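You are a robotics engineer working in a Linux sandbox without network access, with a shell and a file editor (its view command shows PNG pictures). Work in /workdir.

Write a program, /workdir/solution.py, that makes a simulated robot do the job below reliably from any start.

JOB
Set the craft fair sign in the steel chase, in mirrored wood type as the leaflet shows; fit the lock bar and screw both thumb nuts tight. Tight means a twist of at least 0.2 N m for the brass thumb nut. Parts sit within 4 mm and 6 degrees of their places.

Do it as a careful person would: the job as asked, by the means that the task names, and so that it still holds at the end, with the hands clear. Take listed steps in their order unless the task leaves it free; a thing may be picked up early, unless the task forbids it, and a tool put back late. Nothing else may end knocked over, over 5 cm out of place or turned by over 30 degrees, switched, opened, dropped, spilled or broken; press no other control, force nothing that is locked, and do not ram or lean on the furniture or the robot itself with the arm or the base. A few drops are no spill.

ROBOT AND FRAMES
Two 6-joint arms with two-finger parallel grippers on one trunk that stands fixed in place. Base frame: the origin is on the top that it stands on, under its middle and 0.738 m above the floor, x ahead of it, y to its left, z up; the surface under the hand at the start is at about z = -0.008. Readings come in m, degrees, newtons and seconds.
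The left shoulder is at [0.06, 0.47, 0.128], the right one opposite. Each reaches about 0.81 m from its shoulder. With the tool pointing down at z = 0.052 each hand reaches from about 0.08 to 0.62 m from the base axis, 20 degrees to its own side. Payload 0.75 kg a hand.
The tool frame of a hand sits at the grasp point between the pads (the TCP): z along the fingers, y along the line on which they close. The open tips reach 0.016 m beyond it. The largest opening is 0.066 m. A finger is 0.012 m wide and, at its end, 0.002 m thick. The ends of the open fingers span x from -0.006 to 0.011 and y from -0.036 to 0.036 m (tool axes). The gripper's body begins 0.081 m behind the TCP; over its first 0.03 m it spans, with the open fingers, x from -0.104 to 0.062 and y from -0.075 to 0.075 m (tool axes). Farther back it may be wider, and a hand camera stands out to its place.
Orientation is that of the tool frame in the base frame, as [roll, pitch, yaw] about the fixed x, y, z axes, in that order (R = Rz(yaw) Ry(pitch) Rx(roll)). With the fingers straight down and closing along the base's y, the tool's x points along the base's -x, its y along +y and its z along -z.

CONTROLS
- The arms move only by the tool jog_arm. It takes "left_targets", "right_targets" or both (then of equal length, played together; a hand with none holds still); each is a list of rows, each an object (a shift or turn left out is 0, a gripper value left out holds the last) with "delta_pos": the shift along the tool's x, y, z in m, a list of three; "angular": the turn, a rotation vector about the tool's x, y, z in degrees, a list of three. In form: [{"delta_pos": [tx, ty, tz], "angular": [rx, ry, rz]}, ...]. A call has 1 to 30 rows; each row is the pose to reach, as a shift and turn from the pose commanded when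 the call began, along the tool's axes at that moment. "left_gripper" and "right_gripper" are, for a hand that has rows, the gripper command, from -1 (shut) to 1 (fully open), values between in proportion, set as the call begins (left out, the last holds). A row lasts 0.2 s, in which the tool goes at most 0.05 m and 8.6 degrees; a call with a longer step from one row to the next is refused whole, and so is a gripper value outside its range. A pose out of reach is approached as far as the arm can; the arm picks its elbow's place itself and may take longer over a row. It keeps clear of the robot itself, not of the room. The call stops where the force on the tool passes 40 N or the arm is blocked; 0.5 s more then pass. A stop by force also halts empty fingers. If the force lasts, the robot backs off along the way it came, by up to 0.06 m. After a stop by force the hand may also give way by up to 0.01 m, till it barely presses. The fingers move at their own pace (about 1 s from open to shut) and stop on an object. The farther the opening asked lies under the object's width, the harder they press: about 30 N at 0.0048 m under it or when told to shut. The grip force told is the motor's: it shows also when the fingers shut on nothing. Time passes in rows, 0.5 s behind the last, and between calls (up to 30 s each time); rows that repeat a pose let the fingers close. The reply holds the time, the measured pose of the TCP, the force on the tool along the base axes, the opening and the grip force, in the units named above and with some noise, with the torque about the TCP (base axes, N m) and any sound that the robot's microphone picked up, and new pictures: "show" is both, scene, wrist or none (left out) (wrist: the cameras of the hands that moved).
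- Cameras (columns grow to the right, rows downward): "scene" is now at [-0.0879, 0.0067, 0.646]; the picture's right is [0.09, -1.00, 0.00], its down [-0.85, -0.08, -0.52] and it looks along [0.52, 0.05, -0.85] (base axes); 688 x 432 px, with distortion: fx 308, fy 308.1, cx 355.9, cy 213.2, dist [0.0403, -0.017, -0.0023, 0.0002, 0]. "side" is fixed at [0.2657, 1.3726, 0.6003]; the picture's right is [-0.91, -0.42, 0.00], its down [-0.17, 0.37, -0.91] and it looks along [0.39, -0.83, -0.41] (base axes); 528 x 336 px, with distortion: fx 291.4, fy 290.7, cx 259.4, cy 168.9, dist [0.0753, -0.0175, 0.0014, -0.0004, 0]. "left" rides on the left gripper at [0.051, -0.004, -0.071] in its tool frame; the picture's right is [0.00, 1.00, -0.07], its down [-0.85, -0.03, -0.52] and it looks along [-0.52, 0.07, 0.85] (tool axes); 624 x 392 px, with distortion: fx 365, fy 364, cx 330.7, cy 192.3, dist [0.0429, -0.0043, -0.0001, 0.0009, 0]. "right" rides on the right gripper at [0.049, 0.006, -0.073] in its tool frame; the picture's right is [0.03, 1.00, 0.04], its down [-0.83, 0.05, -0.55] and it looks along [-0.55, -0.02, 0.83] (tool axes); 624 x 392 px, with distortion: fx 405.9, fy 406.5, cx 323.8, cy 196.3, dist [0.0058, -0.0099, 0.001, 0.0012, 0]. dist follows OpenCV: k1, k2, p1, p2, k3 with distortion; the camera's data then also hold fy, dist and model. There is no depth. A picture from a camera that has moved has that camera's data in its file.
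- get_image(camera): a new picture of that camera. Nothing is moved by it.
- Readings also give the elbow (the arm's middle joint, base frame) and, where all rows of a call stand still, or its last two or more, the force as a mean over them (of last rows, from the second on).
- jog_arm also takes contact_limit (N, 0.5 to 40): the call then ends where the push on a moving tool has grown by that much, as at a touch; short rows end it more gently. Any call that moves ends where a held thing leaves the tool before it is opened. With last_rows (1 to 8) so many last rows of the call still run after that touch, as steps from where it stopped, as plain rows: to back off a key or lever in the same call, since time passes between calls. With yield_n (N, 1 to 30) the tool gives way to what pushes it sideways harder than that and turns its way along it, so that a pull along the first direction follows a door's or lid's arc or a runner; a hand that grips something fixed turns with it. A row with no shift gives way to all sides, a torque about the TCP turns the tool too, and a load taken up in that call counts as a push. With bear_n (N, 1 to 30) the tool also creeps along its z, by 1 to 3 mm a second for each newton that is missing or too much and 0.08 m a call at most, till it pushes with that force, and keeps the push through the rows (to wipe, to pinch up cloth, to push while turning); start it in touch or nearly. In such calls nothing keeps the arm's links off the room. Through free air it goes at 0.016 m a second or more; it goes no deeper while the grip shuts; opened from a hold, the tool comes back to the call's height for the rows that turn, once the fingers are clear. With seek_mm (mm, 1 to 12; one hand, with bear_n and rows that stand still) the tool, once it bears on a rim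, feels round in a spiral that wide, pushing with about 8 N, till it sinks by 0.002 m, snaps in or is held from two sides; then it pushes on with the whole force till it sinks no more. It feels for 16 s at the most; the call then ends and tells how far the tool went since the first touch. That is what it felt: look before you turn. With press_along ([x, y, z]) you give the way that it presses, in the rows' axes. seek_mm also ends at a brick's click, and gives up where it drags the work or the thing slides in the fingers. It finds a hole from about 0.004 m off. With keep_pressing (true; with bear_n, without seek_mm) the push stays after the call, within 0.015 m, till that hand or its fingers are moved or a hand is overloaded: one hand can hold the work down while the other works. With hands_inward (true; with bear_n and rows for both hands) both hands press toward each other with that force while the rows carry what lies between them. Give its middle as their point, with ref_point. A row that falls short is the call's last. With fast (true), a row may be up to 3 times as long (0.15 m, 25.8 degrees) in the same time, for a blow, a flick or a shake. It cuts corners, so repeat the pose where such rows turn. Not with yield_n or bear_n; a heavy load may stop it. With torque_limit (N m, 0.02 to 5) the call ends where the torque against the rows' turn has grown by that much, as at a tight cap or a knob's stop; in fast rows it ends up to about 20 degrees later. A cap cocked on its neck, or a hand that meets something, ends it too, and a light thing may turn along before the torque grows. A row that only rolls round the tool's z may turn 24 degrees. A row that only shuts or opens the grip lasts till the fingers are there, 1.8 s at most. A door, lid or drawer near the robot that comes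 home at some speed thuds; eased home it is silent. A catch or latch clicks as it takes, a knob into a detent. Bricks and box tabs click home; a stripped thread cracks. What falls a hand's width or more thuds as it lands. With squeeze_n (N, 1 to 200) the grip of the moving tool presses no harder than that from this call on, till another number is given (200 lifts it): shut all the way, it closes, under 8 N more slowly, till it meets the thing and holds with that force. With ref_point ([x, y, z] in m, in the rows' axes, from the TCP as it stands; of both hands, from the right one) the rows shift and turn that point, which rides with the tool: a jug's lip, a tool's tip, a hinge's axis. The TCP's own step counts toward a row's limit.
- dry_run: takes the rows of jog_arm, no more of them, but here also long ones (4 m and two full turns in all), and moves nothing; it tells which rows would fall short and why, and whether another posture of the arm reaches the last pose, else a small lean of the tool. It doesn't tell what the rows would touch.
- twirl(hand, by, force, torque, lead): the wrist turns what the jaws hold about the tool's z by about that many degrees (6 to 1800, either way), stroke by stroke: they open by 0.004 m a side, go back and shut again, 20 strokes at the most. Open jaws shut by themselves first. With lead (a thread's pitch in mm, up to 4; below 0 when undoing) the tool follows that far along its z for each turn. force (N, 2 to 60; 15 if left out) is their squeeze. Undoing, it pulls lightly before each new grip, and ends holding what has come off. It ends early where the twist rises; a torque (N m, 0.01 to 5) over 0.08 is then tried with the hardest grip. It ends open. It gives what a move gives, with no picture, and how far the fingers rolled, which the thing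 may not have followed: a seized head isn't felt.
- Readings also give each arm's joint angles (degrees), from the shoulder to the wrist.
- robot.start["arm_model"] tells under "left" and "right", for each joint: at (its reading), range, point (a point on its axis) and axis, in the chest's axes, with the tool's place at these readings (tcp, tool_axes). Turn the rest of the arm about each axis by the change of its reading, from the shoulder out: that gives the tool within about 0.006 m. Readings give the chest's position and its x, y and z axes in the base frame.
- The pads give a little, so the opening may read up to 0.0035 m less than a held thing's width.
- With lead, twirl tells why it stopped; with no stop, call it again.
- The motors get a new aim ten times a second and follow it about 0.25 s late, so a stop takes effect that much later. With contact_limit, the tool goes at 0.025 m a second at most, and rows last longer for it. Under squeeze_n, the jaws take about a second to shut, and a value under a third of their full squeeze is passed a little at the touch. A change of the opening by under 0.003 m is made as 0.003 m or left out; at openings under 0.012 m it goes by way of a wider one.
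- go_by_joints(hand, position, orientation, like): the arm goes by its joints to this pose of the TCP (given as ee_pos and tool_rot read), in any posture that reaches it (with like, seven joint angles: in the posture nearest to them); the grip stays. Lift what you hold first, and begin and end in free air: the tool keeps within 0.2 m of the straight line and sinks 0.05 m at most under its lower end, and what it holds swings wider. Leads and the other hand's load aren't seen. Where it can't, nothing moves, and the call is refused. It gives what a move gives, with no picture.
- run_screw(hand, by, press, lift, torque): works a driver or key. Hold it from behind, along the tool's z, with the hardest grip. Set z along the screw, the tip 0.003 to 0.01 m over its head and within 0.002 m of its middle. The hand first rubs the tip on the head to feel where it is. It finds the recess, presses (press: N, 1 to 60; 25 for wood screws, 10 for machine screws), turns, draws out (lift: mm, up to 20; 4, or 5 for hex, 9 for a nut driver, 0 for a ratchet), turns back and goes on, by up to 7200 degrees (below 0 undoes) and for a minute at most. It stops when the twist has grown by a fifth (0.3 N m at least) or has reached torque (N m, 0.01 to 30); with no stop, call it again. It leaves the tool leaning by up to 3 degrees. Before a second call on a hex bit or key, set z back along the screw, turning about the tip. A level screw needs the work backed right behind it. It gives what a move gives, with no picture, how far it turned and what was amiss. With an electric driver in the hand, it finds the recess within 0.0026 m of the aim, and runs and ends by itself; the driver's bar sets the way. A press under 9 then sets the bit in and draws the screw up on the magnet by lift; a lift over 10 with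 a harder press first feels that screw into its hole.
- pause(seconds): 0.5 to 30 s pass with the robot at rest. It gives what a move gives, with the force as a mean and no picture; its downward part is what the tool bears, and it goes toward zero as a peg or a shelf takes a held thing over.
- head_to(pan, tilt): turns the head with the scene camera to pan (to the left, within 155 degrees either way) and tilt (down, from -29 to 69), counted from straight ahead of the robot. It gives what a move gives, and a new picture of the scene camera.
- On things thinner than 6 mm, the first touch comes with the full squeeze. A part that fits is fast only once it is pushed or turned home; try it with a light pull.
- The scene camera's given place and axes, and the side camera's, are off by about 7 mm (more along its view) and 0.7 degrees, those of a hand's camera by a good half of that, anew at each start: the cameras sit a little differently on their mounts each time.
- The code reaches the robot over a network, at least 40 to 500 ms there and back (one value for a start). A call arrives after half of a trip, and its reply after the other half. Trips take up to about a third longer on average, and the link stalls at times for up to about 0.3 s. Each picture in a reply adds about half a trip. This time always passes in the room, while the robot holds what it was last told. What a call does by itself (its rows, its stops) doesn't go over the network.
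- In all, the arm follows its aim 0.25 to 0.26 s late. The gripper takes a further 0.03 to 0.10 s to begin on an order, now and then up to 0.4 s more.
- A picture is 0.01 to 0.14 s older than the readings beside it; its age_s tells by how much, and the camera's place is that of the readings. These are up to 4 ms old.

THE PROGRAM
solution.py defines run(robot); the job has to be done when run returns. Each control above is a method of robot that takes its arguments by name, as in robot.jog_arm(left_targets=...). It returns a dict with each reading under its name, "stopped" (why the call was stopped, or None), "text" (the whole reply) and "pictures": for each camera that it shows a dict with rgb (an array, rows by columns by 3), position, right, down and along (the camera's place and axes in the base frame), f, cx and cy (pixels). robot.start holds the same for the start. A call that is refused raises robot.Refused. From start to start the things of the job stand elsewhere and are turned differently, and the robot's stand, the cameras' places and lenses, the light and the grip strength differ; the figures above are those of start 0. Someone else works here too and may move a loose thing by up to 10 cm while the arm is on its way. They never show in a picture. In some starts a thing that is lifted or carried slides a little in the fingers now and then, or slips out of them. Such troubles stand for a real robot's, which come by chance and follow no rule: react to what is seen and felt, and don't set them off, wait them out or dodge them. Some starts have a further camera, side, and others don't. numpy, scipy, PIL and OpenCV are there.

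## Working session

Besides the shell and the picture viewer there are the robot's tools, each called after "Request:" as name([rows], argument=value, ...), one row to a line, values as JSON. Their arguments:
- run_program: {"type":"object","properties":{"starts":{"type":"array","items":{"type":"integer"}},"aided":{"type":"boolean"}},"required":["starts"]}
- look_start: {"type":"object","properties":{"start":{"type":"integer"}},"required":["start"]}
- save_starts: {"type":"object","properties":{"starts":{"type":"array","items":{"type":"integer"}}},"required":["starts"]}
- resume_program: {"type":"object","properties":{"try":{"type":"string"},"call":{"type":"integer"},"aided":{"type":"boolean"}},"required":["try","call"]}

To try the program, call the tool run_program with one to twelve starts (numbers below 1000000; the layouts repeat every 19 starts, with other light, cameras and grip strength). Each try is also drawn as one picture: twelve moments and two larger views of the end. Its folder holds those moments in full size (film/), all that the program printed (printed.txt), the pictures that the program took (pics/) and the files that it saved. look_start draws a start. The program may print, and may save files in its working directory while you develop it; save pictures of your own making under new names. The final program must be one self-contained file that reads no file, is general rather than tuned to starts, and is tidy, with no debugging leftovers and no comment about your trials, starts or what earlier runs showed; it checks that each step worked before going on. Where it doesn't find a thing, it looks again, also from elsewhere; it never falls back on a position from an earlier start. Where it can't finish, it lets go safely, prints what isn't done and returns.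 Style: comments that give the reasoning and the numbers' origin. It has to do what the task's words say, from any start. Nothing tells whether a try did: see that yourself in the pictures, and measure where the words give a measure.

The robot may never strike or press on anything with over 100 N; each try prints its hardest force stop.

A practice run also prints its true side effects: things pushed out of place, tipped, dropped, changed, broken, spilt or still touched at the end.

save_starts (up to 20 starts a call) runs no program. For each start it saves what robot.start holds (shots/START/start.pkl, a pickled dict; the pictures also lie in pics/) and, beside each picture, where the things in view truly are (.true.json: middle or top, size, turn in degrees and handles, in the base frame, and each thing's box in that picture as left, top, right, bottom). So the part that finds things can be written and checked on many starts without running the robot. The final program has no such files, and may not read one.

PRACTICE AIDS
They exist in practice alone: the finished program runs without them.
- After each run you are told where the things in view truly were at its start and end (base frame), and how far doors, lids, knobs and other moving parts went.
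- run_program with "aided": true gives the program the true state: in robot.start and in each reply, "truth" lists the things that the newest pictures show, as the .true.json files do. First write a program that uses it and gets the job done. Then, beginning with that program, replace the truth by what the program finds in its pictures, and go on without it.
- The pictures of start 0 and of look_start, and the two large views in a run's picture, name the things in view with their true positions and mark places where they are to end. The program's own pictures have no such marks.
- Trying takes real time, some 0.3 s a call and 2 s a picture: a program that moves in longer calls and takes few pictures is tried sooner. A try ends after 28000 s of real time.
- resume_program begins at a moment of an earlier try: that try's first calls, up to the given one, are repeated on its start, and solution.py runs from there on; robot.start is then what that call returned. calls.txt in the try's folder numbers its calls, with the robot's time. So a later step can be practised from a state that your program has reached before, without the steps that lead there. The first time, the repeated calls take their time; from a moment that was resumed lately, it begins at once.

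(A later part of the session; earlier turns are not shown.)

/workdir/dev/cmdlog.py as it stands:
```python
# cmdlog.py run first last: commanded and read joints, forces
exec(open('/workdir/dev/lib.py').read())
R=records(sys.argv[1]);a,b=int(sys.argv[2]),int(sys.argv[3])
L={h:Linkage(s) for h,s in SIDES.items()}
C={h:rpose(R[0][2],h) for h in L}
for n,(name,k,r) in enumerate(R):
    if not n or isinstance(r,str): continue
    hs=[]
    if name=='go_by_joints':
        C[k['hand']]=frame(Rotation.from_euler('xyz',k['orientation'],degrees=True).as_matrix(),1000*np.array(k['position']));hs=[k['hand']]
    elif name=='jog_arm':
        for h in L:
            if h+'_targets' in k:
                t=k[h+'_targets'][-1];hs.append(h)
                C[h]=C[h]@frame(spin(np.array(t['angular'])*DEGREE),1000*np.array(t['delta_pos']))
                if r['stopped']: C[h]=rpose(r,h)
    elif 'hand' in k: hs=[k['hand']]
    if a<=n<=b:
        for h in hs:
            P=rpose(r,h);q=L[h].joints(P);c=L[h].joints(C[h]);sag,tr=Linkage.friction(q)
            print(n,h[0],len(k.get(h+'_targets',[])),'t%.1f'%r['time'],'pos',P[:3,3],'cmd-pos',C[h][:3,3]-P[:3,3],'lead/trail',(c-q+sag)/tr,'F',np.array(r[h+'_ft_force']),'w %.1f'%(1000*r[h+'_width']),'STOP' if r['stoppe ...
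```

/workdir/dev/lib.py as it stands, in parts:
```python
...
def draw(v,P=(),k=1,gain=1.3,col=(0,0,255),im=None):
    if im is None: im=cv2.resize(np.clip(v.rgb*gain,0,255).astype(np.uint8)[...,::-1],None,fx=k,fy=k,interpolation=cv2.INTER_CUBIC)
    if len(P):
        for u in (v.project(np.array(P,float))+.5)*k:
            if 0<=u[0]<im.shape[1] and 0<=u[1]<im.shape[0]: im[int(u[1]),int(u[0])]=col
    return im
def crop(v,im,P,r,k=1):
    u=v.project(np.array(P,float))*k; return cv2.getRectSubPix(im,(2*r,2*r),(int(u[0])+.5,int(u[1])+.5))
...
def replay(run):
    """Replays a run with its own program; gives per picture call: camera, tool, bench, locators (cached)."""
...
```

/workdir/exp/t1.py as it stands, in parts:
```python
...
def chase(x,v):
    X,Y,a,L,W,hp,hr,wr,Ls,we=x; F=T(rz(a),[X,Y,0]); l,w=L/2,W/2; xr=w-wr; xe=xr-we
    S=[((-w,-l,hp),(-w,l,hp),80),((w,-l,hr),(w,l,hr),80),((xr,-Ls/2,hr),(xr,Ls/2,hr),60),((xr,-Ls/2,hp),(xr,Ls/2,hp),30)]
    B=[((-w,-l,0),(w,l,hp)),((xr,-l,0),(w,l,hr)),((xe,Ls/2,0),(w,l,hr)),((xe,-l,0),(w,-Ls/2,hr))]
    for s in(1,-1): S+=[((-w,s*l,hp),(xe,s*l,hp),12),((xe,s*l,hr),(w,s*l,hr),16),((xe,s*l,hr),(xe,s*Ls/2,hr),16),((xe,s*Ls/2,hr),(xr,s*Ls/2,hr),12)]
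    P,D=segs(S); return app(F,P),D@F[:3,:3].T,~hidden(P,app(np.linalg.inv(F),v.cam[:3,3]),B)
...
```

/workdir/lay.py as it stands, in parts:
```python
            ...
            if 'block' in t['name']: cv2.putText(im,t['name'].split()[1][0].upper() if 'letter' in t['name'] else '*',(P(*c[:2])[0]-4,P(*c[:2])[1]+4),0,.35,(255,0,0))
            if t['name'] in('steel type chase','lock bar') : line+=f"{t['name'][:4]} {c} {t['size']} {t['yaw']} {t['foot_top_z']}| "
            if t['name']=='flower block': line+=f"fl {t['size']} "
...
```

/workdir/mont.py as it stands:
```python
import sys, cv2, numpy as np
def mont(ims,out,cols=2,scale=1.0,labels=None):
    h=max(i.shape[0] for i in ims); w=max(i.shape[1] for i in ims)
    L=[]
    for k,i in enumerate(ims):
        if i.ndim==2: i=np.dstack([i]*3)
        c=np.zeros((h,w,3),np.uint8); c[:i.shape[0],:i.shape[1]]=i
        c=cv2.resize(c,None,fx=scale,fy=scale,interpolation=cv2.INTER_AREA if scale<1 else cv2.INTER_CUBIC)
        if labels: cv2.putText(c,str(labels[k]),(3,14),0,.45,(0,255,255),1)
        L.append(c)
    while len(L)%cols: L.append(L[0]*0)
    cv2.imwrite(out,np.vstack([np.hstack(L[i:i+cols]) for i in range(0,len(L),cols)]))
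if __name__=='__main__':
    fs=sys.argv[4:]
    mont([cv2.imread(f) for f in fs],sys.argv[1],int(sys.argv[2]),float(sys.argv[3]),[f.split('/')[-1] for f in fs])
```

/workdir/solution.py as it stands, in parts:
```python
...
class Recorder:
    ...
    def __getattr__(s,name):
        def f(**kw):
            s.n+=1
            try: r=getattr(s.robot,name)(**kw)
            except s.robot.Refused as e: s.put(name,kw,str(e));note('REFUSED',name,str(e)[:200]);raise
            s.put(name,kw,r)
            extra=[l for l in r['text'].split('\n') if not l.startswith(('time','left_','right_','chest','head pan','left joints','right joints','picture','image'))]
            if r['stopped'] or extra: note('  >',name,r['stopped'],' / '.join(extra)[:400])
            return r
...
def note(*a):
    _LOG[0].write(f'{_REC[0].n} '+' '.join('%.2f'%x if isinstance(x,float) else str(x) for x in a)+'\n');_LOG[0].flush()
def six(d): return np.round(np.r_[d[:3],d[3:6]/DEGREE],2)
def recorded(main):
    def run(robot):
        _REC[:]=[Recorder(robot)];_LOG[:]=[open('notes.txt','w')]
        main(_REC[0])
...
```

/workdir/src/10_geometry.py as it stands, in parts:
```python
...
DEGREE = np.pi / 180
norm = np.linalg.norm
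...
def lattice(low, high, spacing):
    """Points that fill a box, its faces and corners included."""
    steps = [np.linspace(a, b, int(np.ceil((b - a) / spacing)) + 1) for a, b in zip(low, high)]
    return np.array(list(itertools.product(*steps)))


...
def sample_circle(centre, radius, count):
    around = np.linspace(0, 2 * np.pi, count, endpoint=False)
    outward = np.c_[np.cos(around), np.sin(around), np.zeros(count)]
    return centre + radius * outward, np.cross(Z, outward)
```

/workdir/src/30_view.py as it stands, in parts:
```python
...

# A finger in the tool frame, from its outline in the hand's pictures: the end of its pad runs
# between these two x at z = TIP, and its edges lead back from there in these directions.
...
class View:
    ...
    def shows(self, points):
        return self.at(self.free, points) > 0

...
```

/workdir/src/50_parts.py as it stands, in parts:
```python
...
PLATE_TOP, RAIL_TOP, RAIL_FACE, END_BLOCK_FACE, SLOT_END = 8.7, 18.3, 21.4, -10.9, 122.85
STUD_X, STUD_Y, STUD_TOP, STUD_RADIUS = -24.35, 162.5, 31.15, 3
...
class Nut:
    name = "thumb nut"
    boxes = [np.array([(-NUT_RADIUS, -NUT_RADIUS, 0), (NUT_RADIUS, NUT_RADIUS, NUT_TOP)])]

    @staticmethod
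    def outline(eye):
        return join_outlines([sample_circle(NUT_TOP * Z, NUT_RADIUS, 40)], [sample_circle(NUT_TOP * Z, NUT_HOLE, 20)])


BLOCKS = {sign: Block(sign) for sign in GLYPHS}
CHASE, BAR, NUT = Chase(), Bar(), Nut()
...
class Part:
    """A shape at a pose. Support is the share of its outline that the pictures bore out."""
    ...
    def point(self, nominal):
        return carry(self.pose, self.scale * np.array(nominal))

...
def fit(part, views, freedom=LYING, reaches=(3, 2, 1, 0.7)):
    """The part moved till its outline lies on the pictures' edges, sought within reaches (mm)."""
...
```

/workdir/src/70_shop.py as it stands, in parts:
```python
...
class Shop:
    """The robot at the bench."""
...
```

View /workdir/v/a.png

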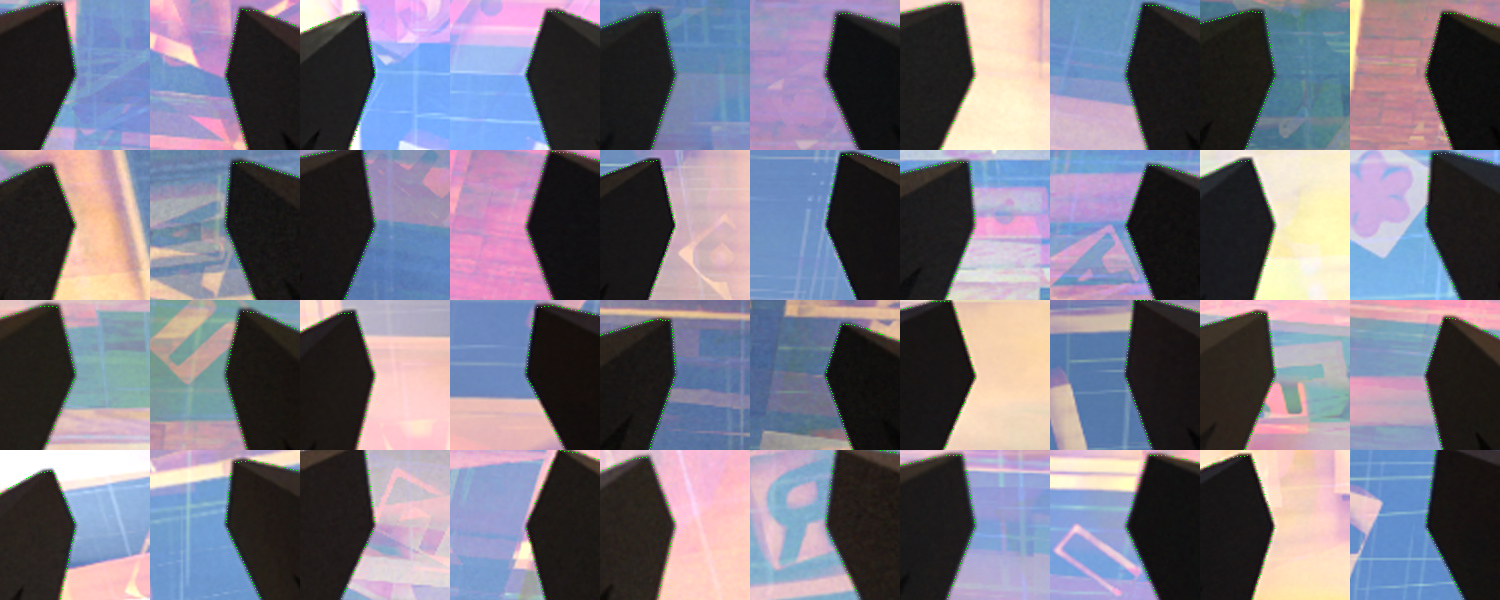

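```bash
cd /workdir
cat > dev/rec.py <<'E'
# ---- development only: records every call for offline replay
import pickle as _pickle, traceback as _traceback, time as _time
np.set_printoptions(precision=2,suppress=True,linewidth=200)
_SHOP=[];_init=Shop.__init__
def _i2(s,r): _init(s,r);_SHOP[:]=[s]
Shop.__init__=_i2
def snapshot(shop):
    return ([(getattr(p.shape,'sign',p.shape.name),p.pose.copy(),p.scale,p.support) for p in shop.bench.parts],
            [(a.locator.state.copy(),copy.copy(a.locator.covariance),a.locator.mount,a.locator.last_reading) for a in shop.arms],
            [(a.command,a.in_step,a in shop.parked) for a in shop.arms])
class Recorder:
    def __init__(s,robot):
        s.robot=robot;s.start=robot.start;s.Refused=robot.Refused;s.f=open('rec.pkl','wb');s.n=0;s.put('start',{},robot.start)
    def put(s,name,kw,r):
        if isinstance(r,dict):
            r=dict(r);r['pictures']={k:{**p,'rgb':cv2.imencode('.png',p['rgb'])[1]} for k,p in (r.get('pictures') or {}).items() if k in('left','right')}
            r['snap']=snapshot(_SHOP[0]) if _SHOP else None
        _pickle.dump((name,kw,r),s.f);s.f.flush()
    def __getattr__(s,name):
        def f(**kw):
            s.n+=1
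            if s.n>globals().get('CALL_LIMIT',1100): raise _Enough
            try: r=getattr(s.robot,name)(**kw)
            except s.robot.Refused as e: s.put(name,kw,str(e));note('REFUSED',name,str(e)[:200]);raise
            s.put(name,kw,r);s.t=r['time']
            extra=[l for l in r['text'].split('\n') if not l.startswith(('time','left_','right_','chest','head pan','left joints','right joints','picture','image','stops so far'))]
            if r['stopped'] or extra: note('  >',name,' / '.join(extra)[:600] or r['stopped'])
            return r
        return f
class _Enough(BaseException): pass
_REC=[];_LOG=[]
def note(*a):
    _LOG[0].write(f'{_REC[0].n} '+' '.join('%.2f'%x if isinstance(x,float) else str(x) for x in a)+'\n');_LOG[0].flush()
def six(d): return np.round(np.r_[d[:3],d[3:6]/DEGREE],2)
def recorded(main):
    def run(robot):
        _REC[:]=[Recorder(robot)];_LOG[:]=[open('notes.txt','w')];t=_time.time()
        try: main(_REC[0])
        except _Enough: print('call limit')
        except Exception: note(_traceback.format_exc());raise
        finally:
            if _SHOP: _pickle.dump(snapshot(_SHOP[0]),open('last.pkl','wb'))
            note('end: sim',_REC[0].__dict__.get('t'),'real',_time.time()-t,'cpu',_time.process_time())
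    return run
def restore(shop,snap,cmds=None):
    b=shop.bench
    for k,pose,sc,su in snap[0]:
        if k=='chase': b.chase=Part(CHASE,pose,sc,su)
        elif k=='lock bar': b.bar=Part(BAR,pose,sc,su)
        elif k=='thumb nut': b.nuts.append(Part(NUT,pose,sc,su))
        else: b.blocks.append(Part(BLOCKS[k],pose,sc,su))
    for a,l in zip(shop.arms,snap[1]): a.locator.state,a.locator.covariance,a.locator.mount,a.locator.last_reading=copy.deepcopy(l)
    for a,(c,i,p) in zip(shop.arms,cmds or snap[2]):
        a.command,a.in_step=c,i
        if p: shop.parked.add(a)
run=recorded(run)
E
sed -n 1,60p lay.py; python3 lay.py 2>/dev/null | head -30; df -h /workdir | tail -1; du -sh runs/010_start4
```

```text
import json, glob, numpy as np, cv2
def things(s):
    out=[]
    for f in glob.glob(f'shots/{s}/pics/*.true.json'):
        for t in json.load(open(f))['things']:
            if not any(t['name']==o['name'] and t.get('centre')==o.get('centre') for o in out): out.append(t)
    return out
if __name__=='__main__':
    ims=[]
    for s in range(20):
        T=things(s)
        im=np.full((330,600,3),255,np.uint8)
        def P(x,y): return (int(300-y*450),int(325-x*450+10))
        line=f'{s} n={len(T)} '
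        for t in T:
            if 'size' not in t: print(t); continue
            c=t['centre'];a=np.radians(t.get('yaw',0));sx,sy=t['size'][:2]
            pts=[P(c[0]+np.cos(a)*i*sx/2-np.sin(a)*j*sy/2,c[1]+np.sin(a)*i*sx/2+np.cos(a)*j*sy/2) for i,j in((1,1),(1,-1),(-1,-1),(-1,1))]
            cv2.polylines(im,[np.array(pts)],True,(0,0,255) if t.get('tilt',0)>2 else (0,0,0),1)
            if 'block' in t['name']: cv2.putText(im,t['name'].split()[1][0].upper() if 'letter' in t['name'] else '*',(P(*c[:2])[0]-4,P(*c[:2])[1]+4),0,.35,(255,0,0))
            if t['name'] in('steel type chase','lock bar') : line+=f"{t['name'][:4]} {c} {t['size']} {t['yaw']} {t['foot_top_z']}| "
            if t['name']=='flower block': line+=f"fl {t['size']} "
            if t.get('tilt',0)>0: line+=f"\n     TILT {t['name']} {t['tilt']} {c} {t['size']} {t['foot_top_z']} "
        for y in(.47,-.47): cv2.circle(im,P(.06,y),int(.06*450),(0,150,0))
        cv2.putText(im,str(s),(10,30),0,1,(255,0,0),2)
        print(line)
        ims.append(im)
    cv2.imwrite('v/lay.png',np.vstack([np.hstack(ims[i:i+3]) for i in range(0,18,3)]+[np.hstack(ims[18:20]+[ims[0]*0])]))
    print(set(t['name'] for s in range(20) for t in things(s)))
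0 n=16 stee [0.293, 0.107, 0.019] [0.359, 0.079, 0.031] -95.0 [0.004, 0.034]| fl [0.031, 0.034, 0.022] lock [0.205, 0.084, 0.009] [0.356, 0.021, 0.011] 88.0 [0.004, 0.015]| 
{'name': 'purple t-shirt', 'centre': [0.318, -0.481, 0.023], 'corners': [[0.363, -0.598, 0.003], [0.428, -0.504, -0.005], [0.243, -0.387, 0.003], [0.21, -0.48, 0.002]], 'top_z': 0.107, 'own_corners': [[0.23, -0.489, -0.008], [0.305, -0.476, -0.008], [0.363, -0.581, -0.008], [0.26, -0.406, -0.008]], 'lies_open': 0.21, 'neck': [0.405, -0.508, -0.007], 'box': [67, 230, 118, 279]}
1 n=15 stee [0.307, 0.083, 0.018] [0.355, 0.078, 0.031] -91.0 [0.003, 0.033]| fl [0.031, 0.033, 0.022] lock [0.21, 0.091, 0.008] [0.351, 0.02, 0.011] 92.0 [0.003, 0.014]| 
2 n=16 stee [0.316, 0.048, 0.027] [0.366, 0.08, 0.031] -86.0 [0.011, 0.043]| 
     TILT letter i block 32 [0.175, 0.337, 0.017] [0.013, 0.034, 0.022] [-0.001, 0.036] fl [0.031, 0.034, 0.022] lock [0.22, 0.055, 0.017] [0.362, 0.021, 0.011] -91.0 [0.011, 0.023]| 
{'name': 'purple t-shirt', 'centre': [0.308, -0.468, 0.031], 'corners': [[0.354, -0.584, 0.011], [0.419, -0.49, 0.002], [0.233, -0.373, 0.01], [0.201, -0.466, 0.01]], 'top_z': 0.114, 'own_corners': [[0.221, -0.476, 0.0], [0.295, -0.462, 0.0], [0.354, -0.567, -0.001], [0.25, -0.392, -0.001]], 'lies_open': 0.21, 'neck': [0.396, -0.494, 0.0], 'box': [237, 210, 310, 260]}
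3 n=16 stee [0.295, 0.097, 0.026] [0.364, 0.08, 0.031] -90.0 [0.01, 0.042]| fl [0.031, 0.034, 0.022] lock [0.2, 0.038, 0.016] [0.36, 0.021, 0.011] 90.0 [0.01, 0.022]| 
4 n=16 stee [0.317, 0.069, 0.018] [0.365, 0.08, 0.031] -91.0 [0.003, 0.034]| fl [0.031, 0.034, 0.022] lock [0.218, -0.019, 0.008] [0.361, 0.021, 0.011] -91.0 [0.003, 0.014]| 
{'name': 'purple t-shirt', 'centre': [0.324, -0.474, 0.031], 'corners': [[0.366, -0.592, 0.011], [0.433, -0.5, 0.002], [0.252, -0.378, 0.011], [0.217, -0.469, 0.01]], 'top_z': 0.114, 'own_corners': [[0.236, -0.479, 0.0], [0.311, -0.469, 0.0], [0.366, -0.575, 0.0], [0.268, -0.397, 0.0]], 'lies_open': 0.21, 'neck': [0.41, -0.504, 0.0], 'box': [23, 221, 69, 265]}
5 n=15 stee [0.323, 0.083, 0.027] [0.38, 0.083, 0.033] 86.0 [0.011, 0.043]| fl [0.033, 0.036, 0.023] lock [0.246, 0.106, 0.017] [0.376, 0.022, 0.012] 88.0 [0.011, 0.022]| 
6 n=16 stee [0.329, 0.096, 0.027] [0.365, 0.08, 0.031] -93.0 [0.011, 0.042]| fl [0.031, 0.034, 0.022] 
     TILT letter r block 90 [0.163, -0.202, 0.012] [0.027, 0.034, 0.022] [-0.001, 0.026] lock [0.226, 0.097, 0.017] [0.361, 0.021, 0.011] 93.0 [0.011, 0.022]| 
7 n=16 stee [0.295, 0.036, 0.022] [0.369, 0.081, 0.032] -92.0 [0.006, 0.037]| fl [0.032, 0.035, 0.022] 
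     TILT letter f block 30 [0.154, -0.06, 0.011] [0.021, 0.035, 0.022] [-0.007, 0.03] lock [0.213, 0.041, 0.011] [0.366, 0.021, 0.012] 92.0 [0.006, 0.017]| 
8 n=16 stee [0.327, 0.098, 0.024] [0.381, 0.083, 0.033] -80.0 [0.007, 0.04]| fl [0.033, 0.036, 0.023] lock [0.238, 0.082, 0.013] [0.377, 0.022, 0.012] 94.0 [0.007, 0.019]| 
9 n=16 stee [0.312, 0.051, 0.024] [0.362, 0.079, 0.031] -93.0 [0.009, 0.04]| fl [0.031, 0.034, 0.022] lock [0.222, 0.081, 0.014] [0.358, 0.021, 0.011] 94.0 [0.009, 0.02]| 
{'name': 'purple t-shirt', 'centre': [0.341, -0.406, 0.028], 'corners': [[0.388, -0.522, 0.007], [0.451, -0.427, -0.001], [0.265, -0.312, 0.007], [0.234, -0.406, 0.007]], 'top_z': 0.111, 'own_corners': [[0.254, -0.415, -0.004], [0.328, -0.401, -0.003], [0.387, -0.505, -0.004], [0.282, -0.331, -0.004]], 'lies_open': 0.21, 'neck': [0.429, -0.432, -0.003], 'box': [360, 110, 396, 135]}
10 n=16 stee [0.324, 0.176, 0.024] [0.382, 0.084, 0.033] -94.0 [0.007, 0.04]| fl [0.033, 0.036, 0.023] 
     TILT flower block 43 [0.327, -0.284, 0.015] [0.033, 0.036, 0.023] [-0.006, 0.036] lock [0.175, 0.155, 0.006] [0.378, 0.022, 0.012] -90.0 [-0.005, 0.017]| 
     TILT lock bar 90 [0.175, 0.155, 0.006] [0.378, 0.022, 0.012] [-0.005, 0.017] 
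{'name': 'purple t-shirt', 'centre': [0.282, -0.527, 0.028], 'corners': [[0.316, -0.648, 0.008], [0.389, -0.561, -0.001], [0.217, -0.426, 0.007], [0.175, -0.515, 0.007]], 'top_z': 0.111, 'own_corners': [[0.194, -0.526, -0.003], [0.269, -0.521, -0.003], [0.317, -0.631, -0.004], [0.231, -0.446, -0.004]], 'lies_open': 0.21, 'neck': [0.366, -0.563, -0.003], 'box': [398, 131, 417, 155]}
11 n=16 stee [0.328, 0.039, 0.023] [0.369, 0.081, 0.032] -96.0 [0.007, 0.039]| fl [0.032, 0.035, 0.022] lock [0.249, 0.029, 0.013] [0.365, 0.021, 0.012] 83.0 [0.007, 0.019]| 
{'name': 'purple t-shirt', 'centre': [0.308, -0.513, 0.03], 'corners': [[0.351, -0.631, 0.01], [0.418, -0.538, 0.002], [0.235, -0.417, 0.01], [0.201, -0.509, 0.009]], 'top_z': 0.114, 'own_corners': [[0.221, -0.519, -0.001], [0.295, -0.508, -0.001], [0.351, -0.614, -0.001], [0.251, -0.437, -0.001]], 'lies_open': 0.21, 'neck': [0.395, -0.542, 0.0], 'box': [77, 229, 121, 277]}
12 n=16 stee [0.321, 0.029, 0.025] [0.363, 0.079, 0.031] -93.0 [0.01, 0.041]| 
     TILT letter a block 90 [0.146, -0.143, 0.012] [0.028, 0.034, 0.022] [-0.002, 0.026] fl [0.031, 0.034, 0.022] lock [0.232, 0.047, 0.015] [0.359, 0.021, 0.011] 94.0 [0.01, 0.021]| 
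13 n=16 stee [0.286, 0.115, 0.025] [0.377, 0.082, 0.032] -91.0 [0.009, 0.041]| fl [0.032, 0.035, 0.023] lock [0.211, 0.094, 0.015] [0.373, 0.022, 0.012] 91.0 [0.009, 0.021]| 
{'name': 'purple t-shirt', 'centre': [0.34, -0.361, 0.03], 'corners': [[0.39, -0.476, 0.01], [0.451, -0.379, 0.002], [0.261, -0.27, 0.01], [0.232, -0.364, 0.009]], 'top_z': 0.114, 'own_corners': [[0.253, -0.372, -0.001], [0.326, -0.356, -0.001], [0.389, -0.459, -0.001], [0.278, -0.288, -0.001]], 'lies_open': 0.21, 'neck': [0.428, -0.384, 0.0], 'box': [210, 303, 281, 344]}
14 n=16 stee [0.32, 0.204, 0.026] [0.375, 0.082, 0.032] -85.0 [0.01, 0.042]| fl [0.032, 0.035, 0.023] lock [0.227, 0.192, 0.016] [0.371, 0.022, 0.012] 88.0 [0.01, 0.022]| 
{'name': 'purple t-shirt', 'centre': [0.352, -0.365, 0.031], 'corners': [[0.401, -0.48, 0.011], [0.463, -0.384, 0.002], [0.275, -0.272, 0.01], [0.245, -0.366, 0.01]], 'top_z': 0.114, 'own_corners': [[0.265, -0.375, 0.0], [0.339, -0.36, 0.0], [0.4, -0.463, 0.0], [0.292, -0.291, 0.0]], 'lies_open': 0.21, 'neck': [0.441, -0.389, 0.0], 'box': [39, 216, 86, 266]}
15 n=16 stee [0.327, 0.199, 0.026] [0.366, 0.08, 0.031] -89.0 [0.011, 0.042]| 
/dev/vda        252G  3.1G   79G   4% /
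77M	runs/010_start4
```

View /workdir/v/lay.png

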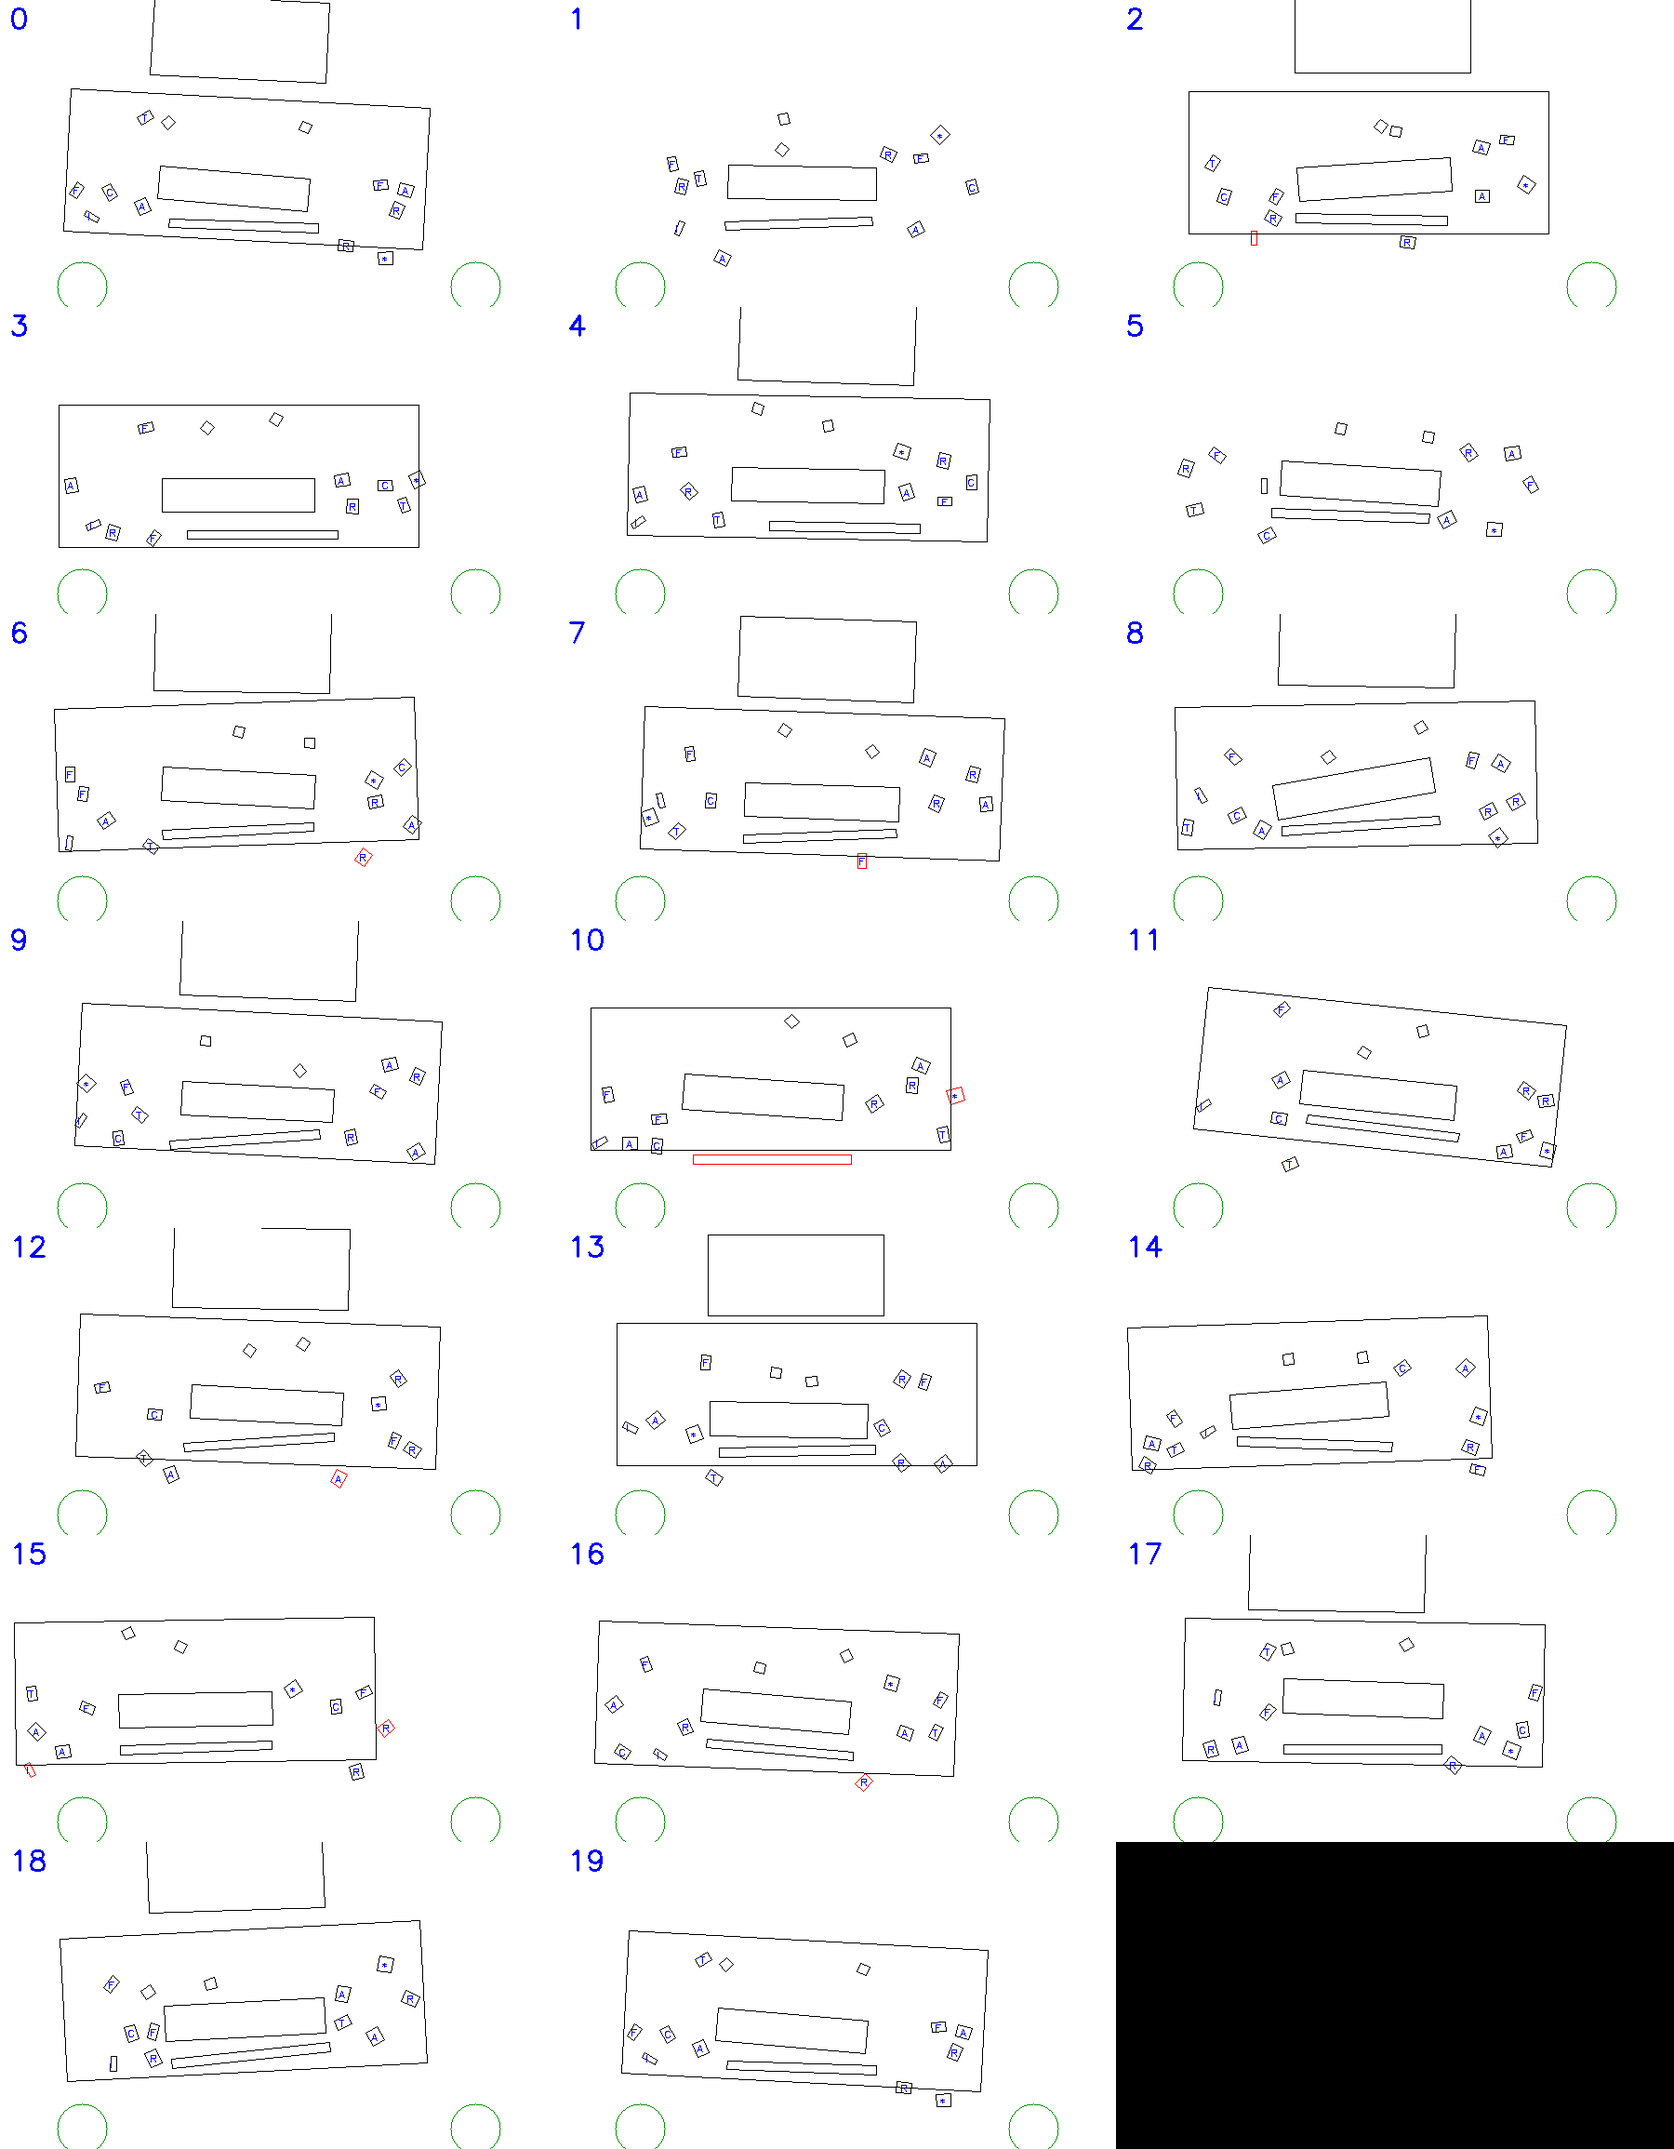

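```bash
cd /workdir && cat > dev/t.py <<'E'
exec(open('/workdir/dev/lib.py').read())
at=replay('010_start4');ims=[];C=[]
import itertools
for n in at.calls:
    if n<45: continue
    v=at(n)
    for nut in v.bench.nuts:
        if v.shows(nut.point(lattice(*NUT.boxes[0],30))).all(): C.append((norm(v.eye-nut.middle),n,'nut',nut.middle))
    for y in (STUD_Y,-STUD_Y):
        p=v.bench.chase.point((STUD_X,y,20))
        if v.shows(p+np.array([[0,0,-11],[0,0,11]])).all(): C.append((norm(v.eye-p),n,'stud',p))
for kind in ('nut','stud'):
    for d,n,_,p in sorted([c for c in C if c[2]==kind],key=lambda c:c[0])[:8:2]:
        v=at(n);ch=fit(v.bench.chase,[v],(1,1,0,0,0,.3,0))
        P=np.vstack([ch.point(sample_circle(np.array([STUD_X,y,z]),3,16)[0]) for y in (STUD_Y,-STUD_Y) for z in (PLATE_TOP,STUD_TOP)])
        ims.append(crop(v,draw(v,P,k=4,gain=1.3),p,200,4));print(kind,n,d)
mont(ims,'v/a.png',4,1)
E
python3 dev/t.py
```

```text
nut 153 158.95304012036792
nut 149 160.74937261614463
nut 431 329.72308692200477
nut 113 354.847150522399
stud 117 172.90754769805758
stud 98 177.51387577579192
stud 129 180.23646515926765
stud 165 192.7246852692475
```

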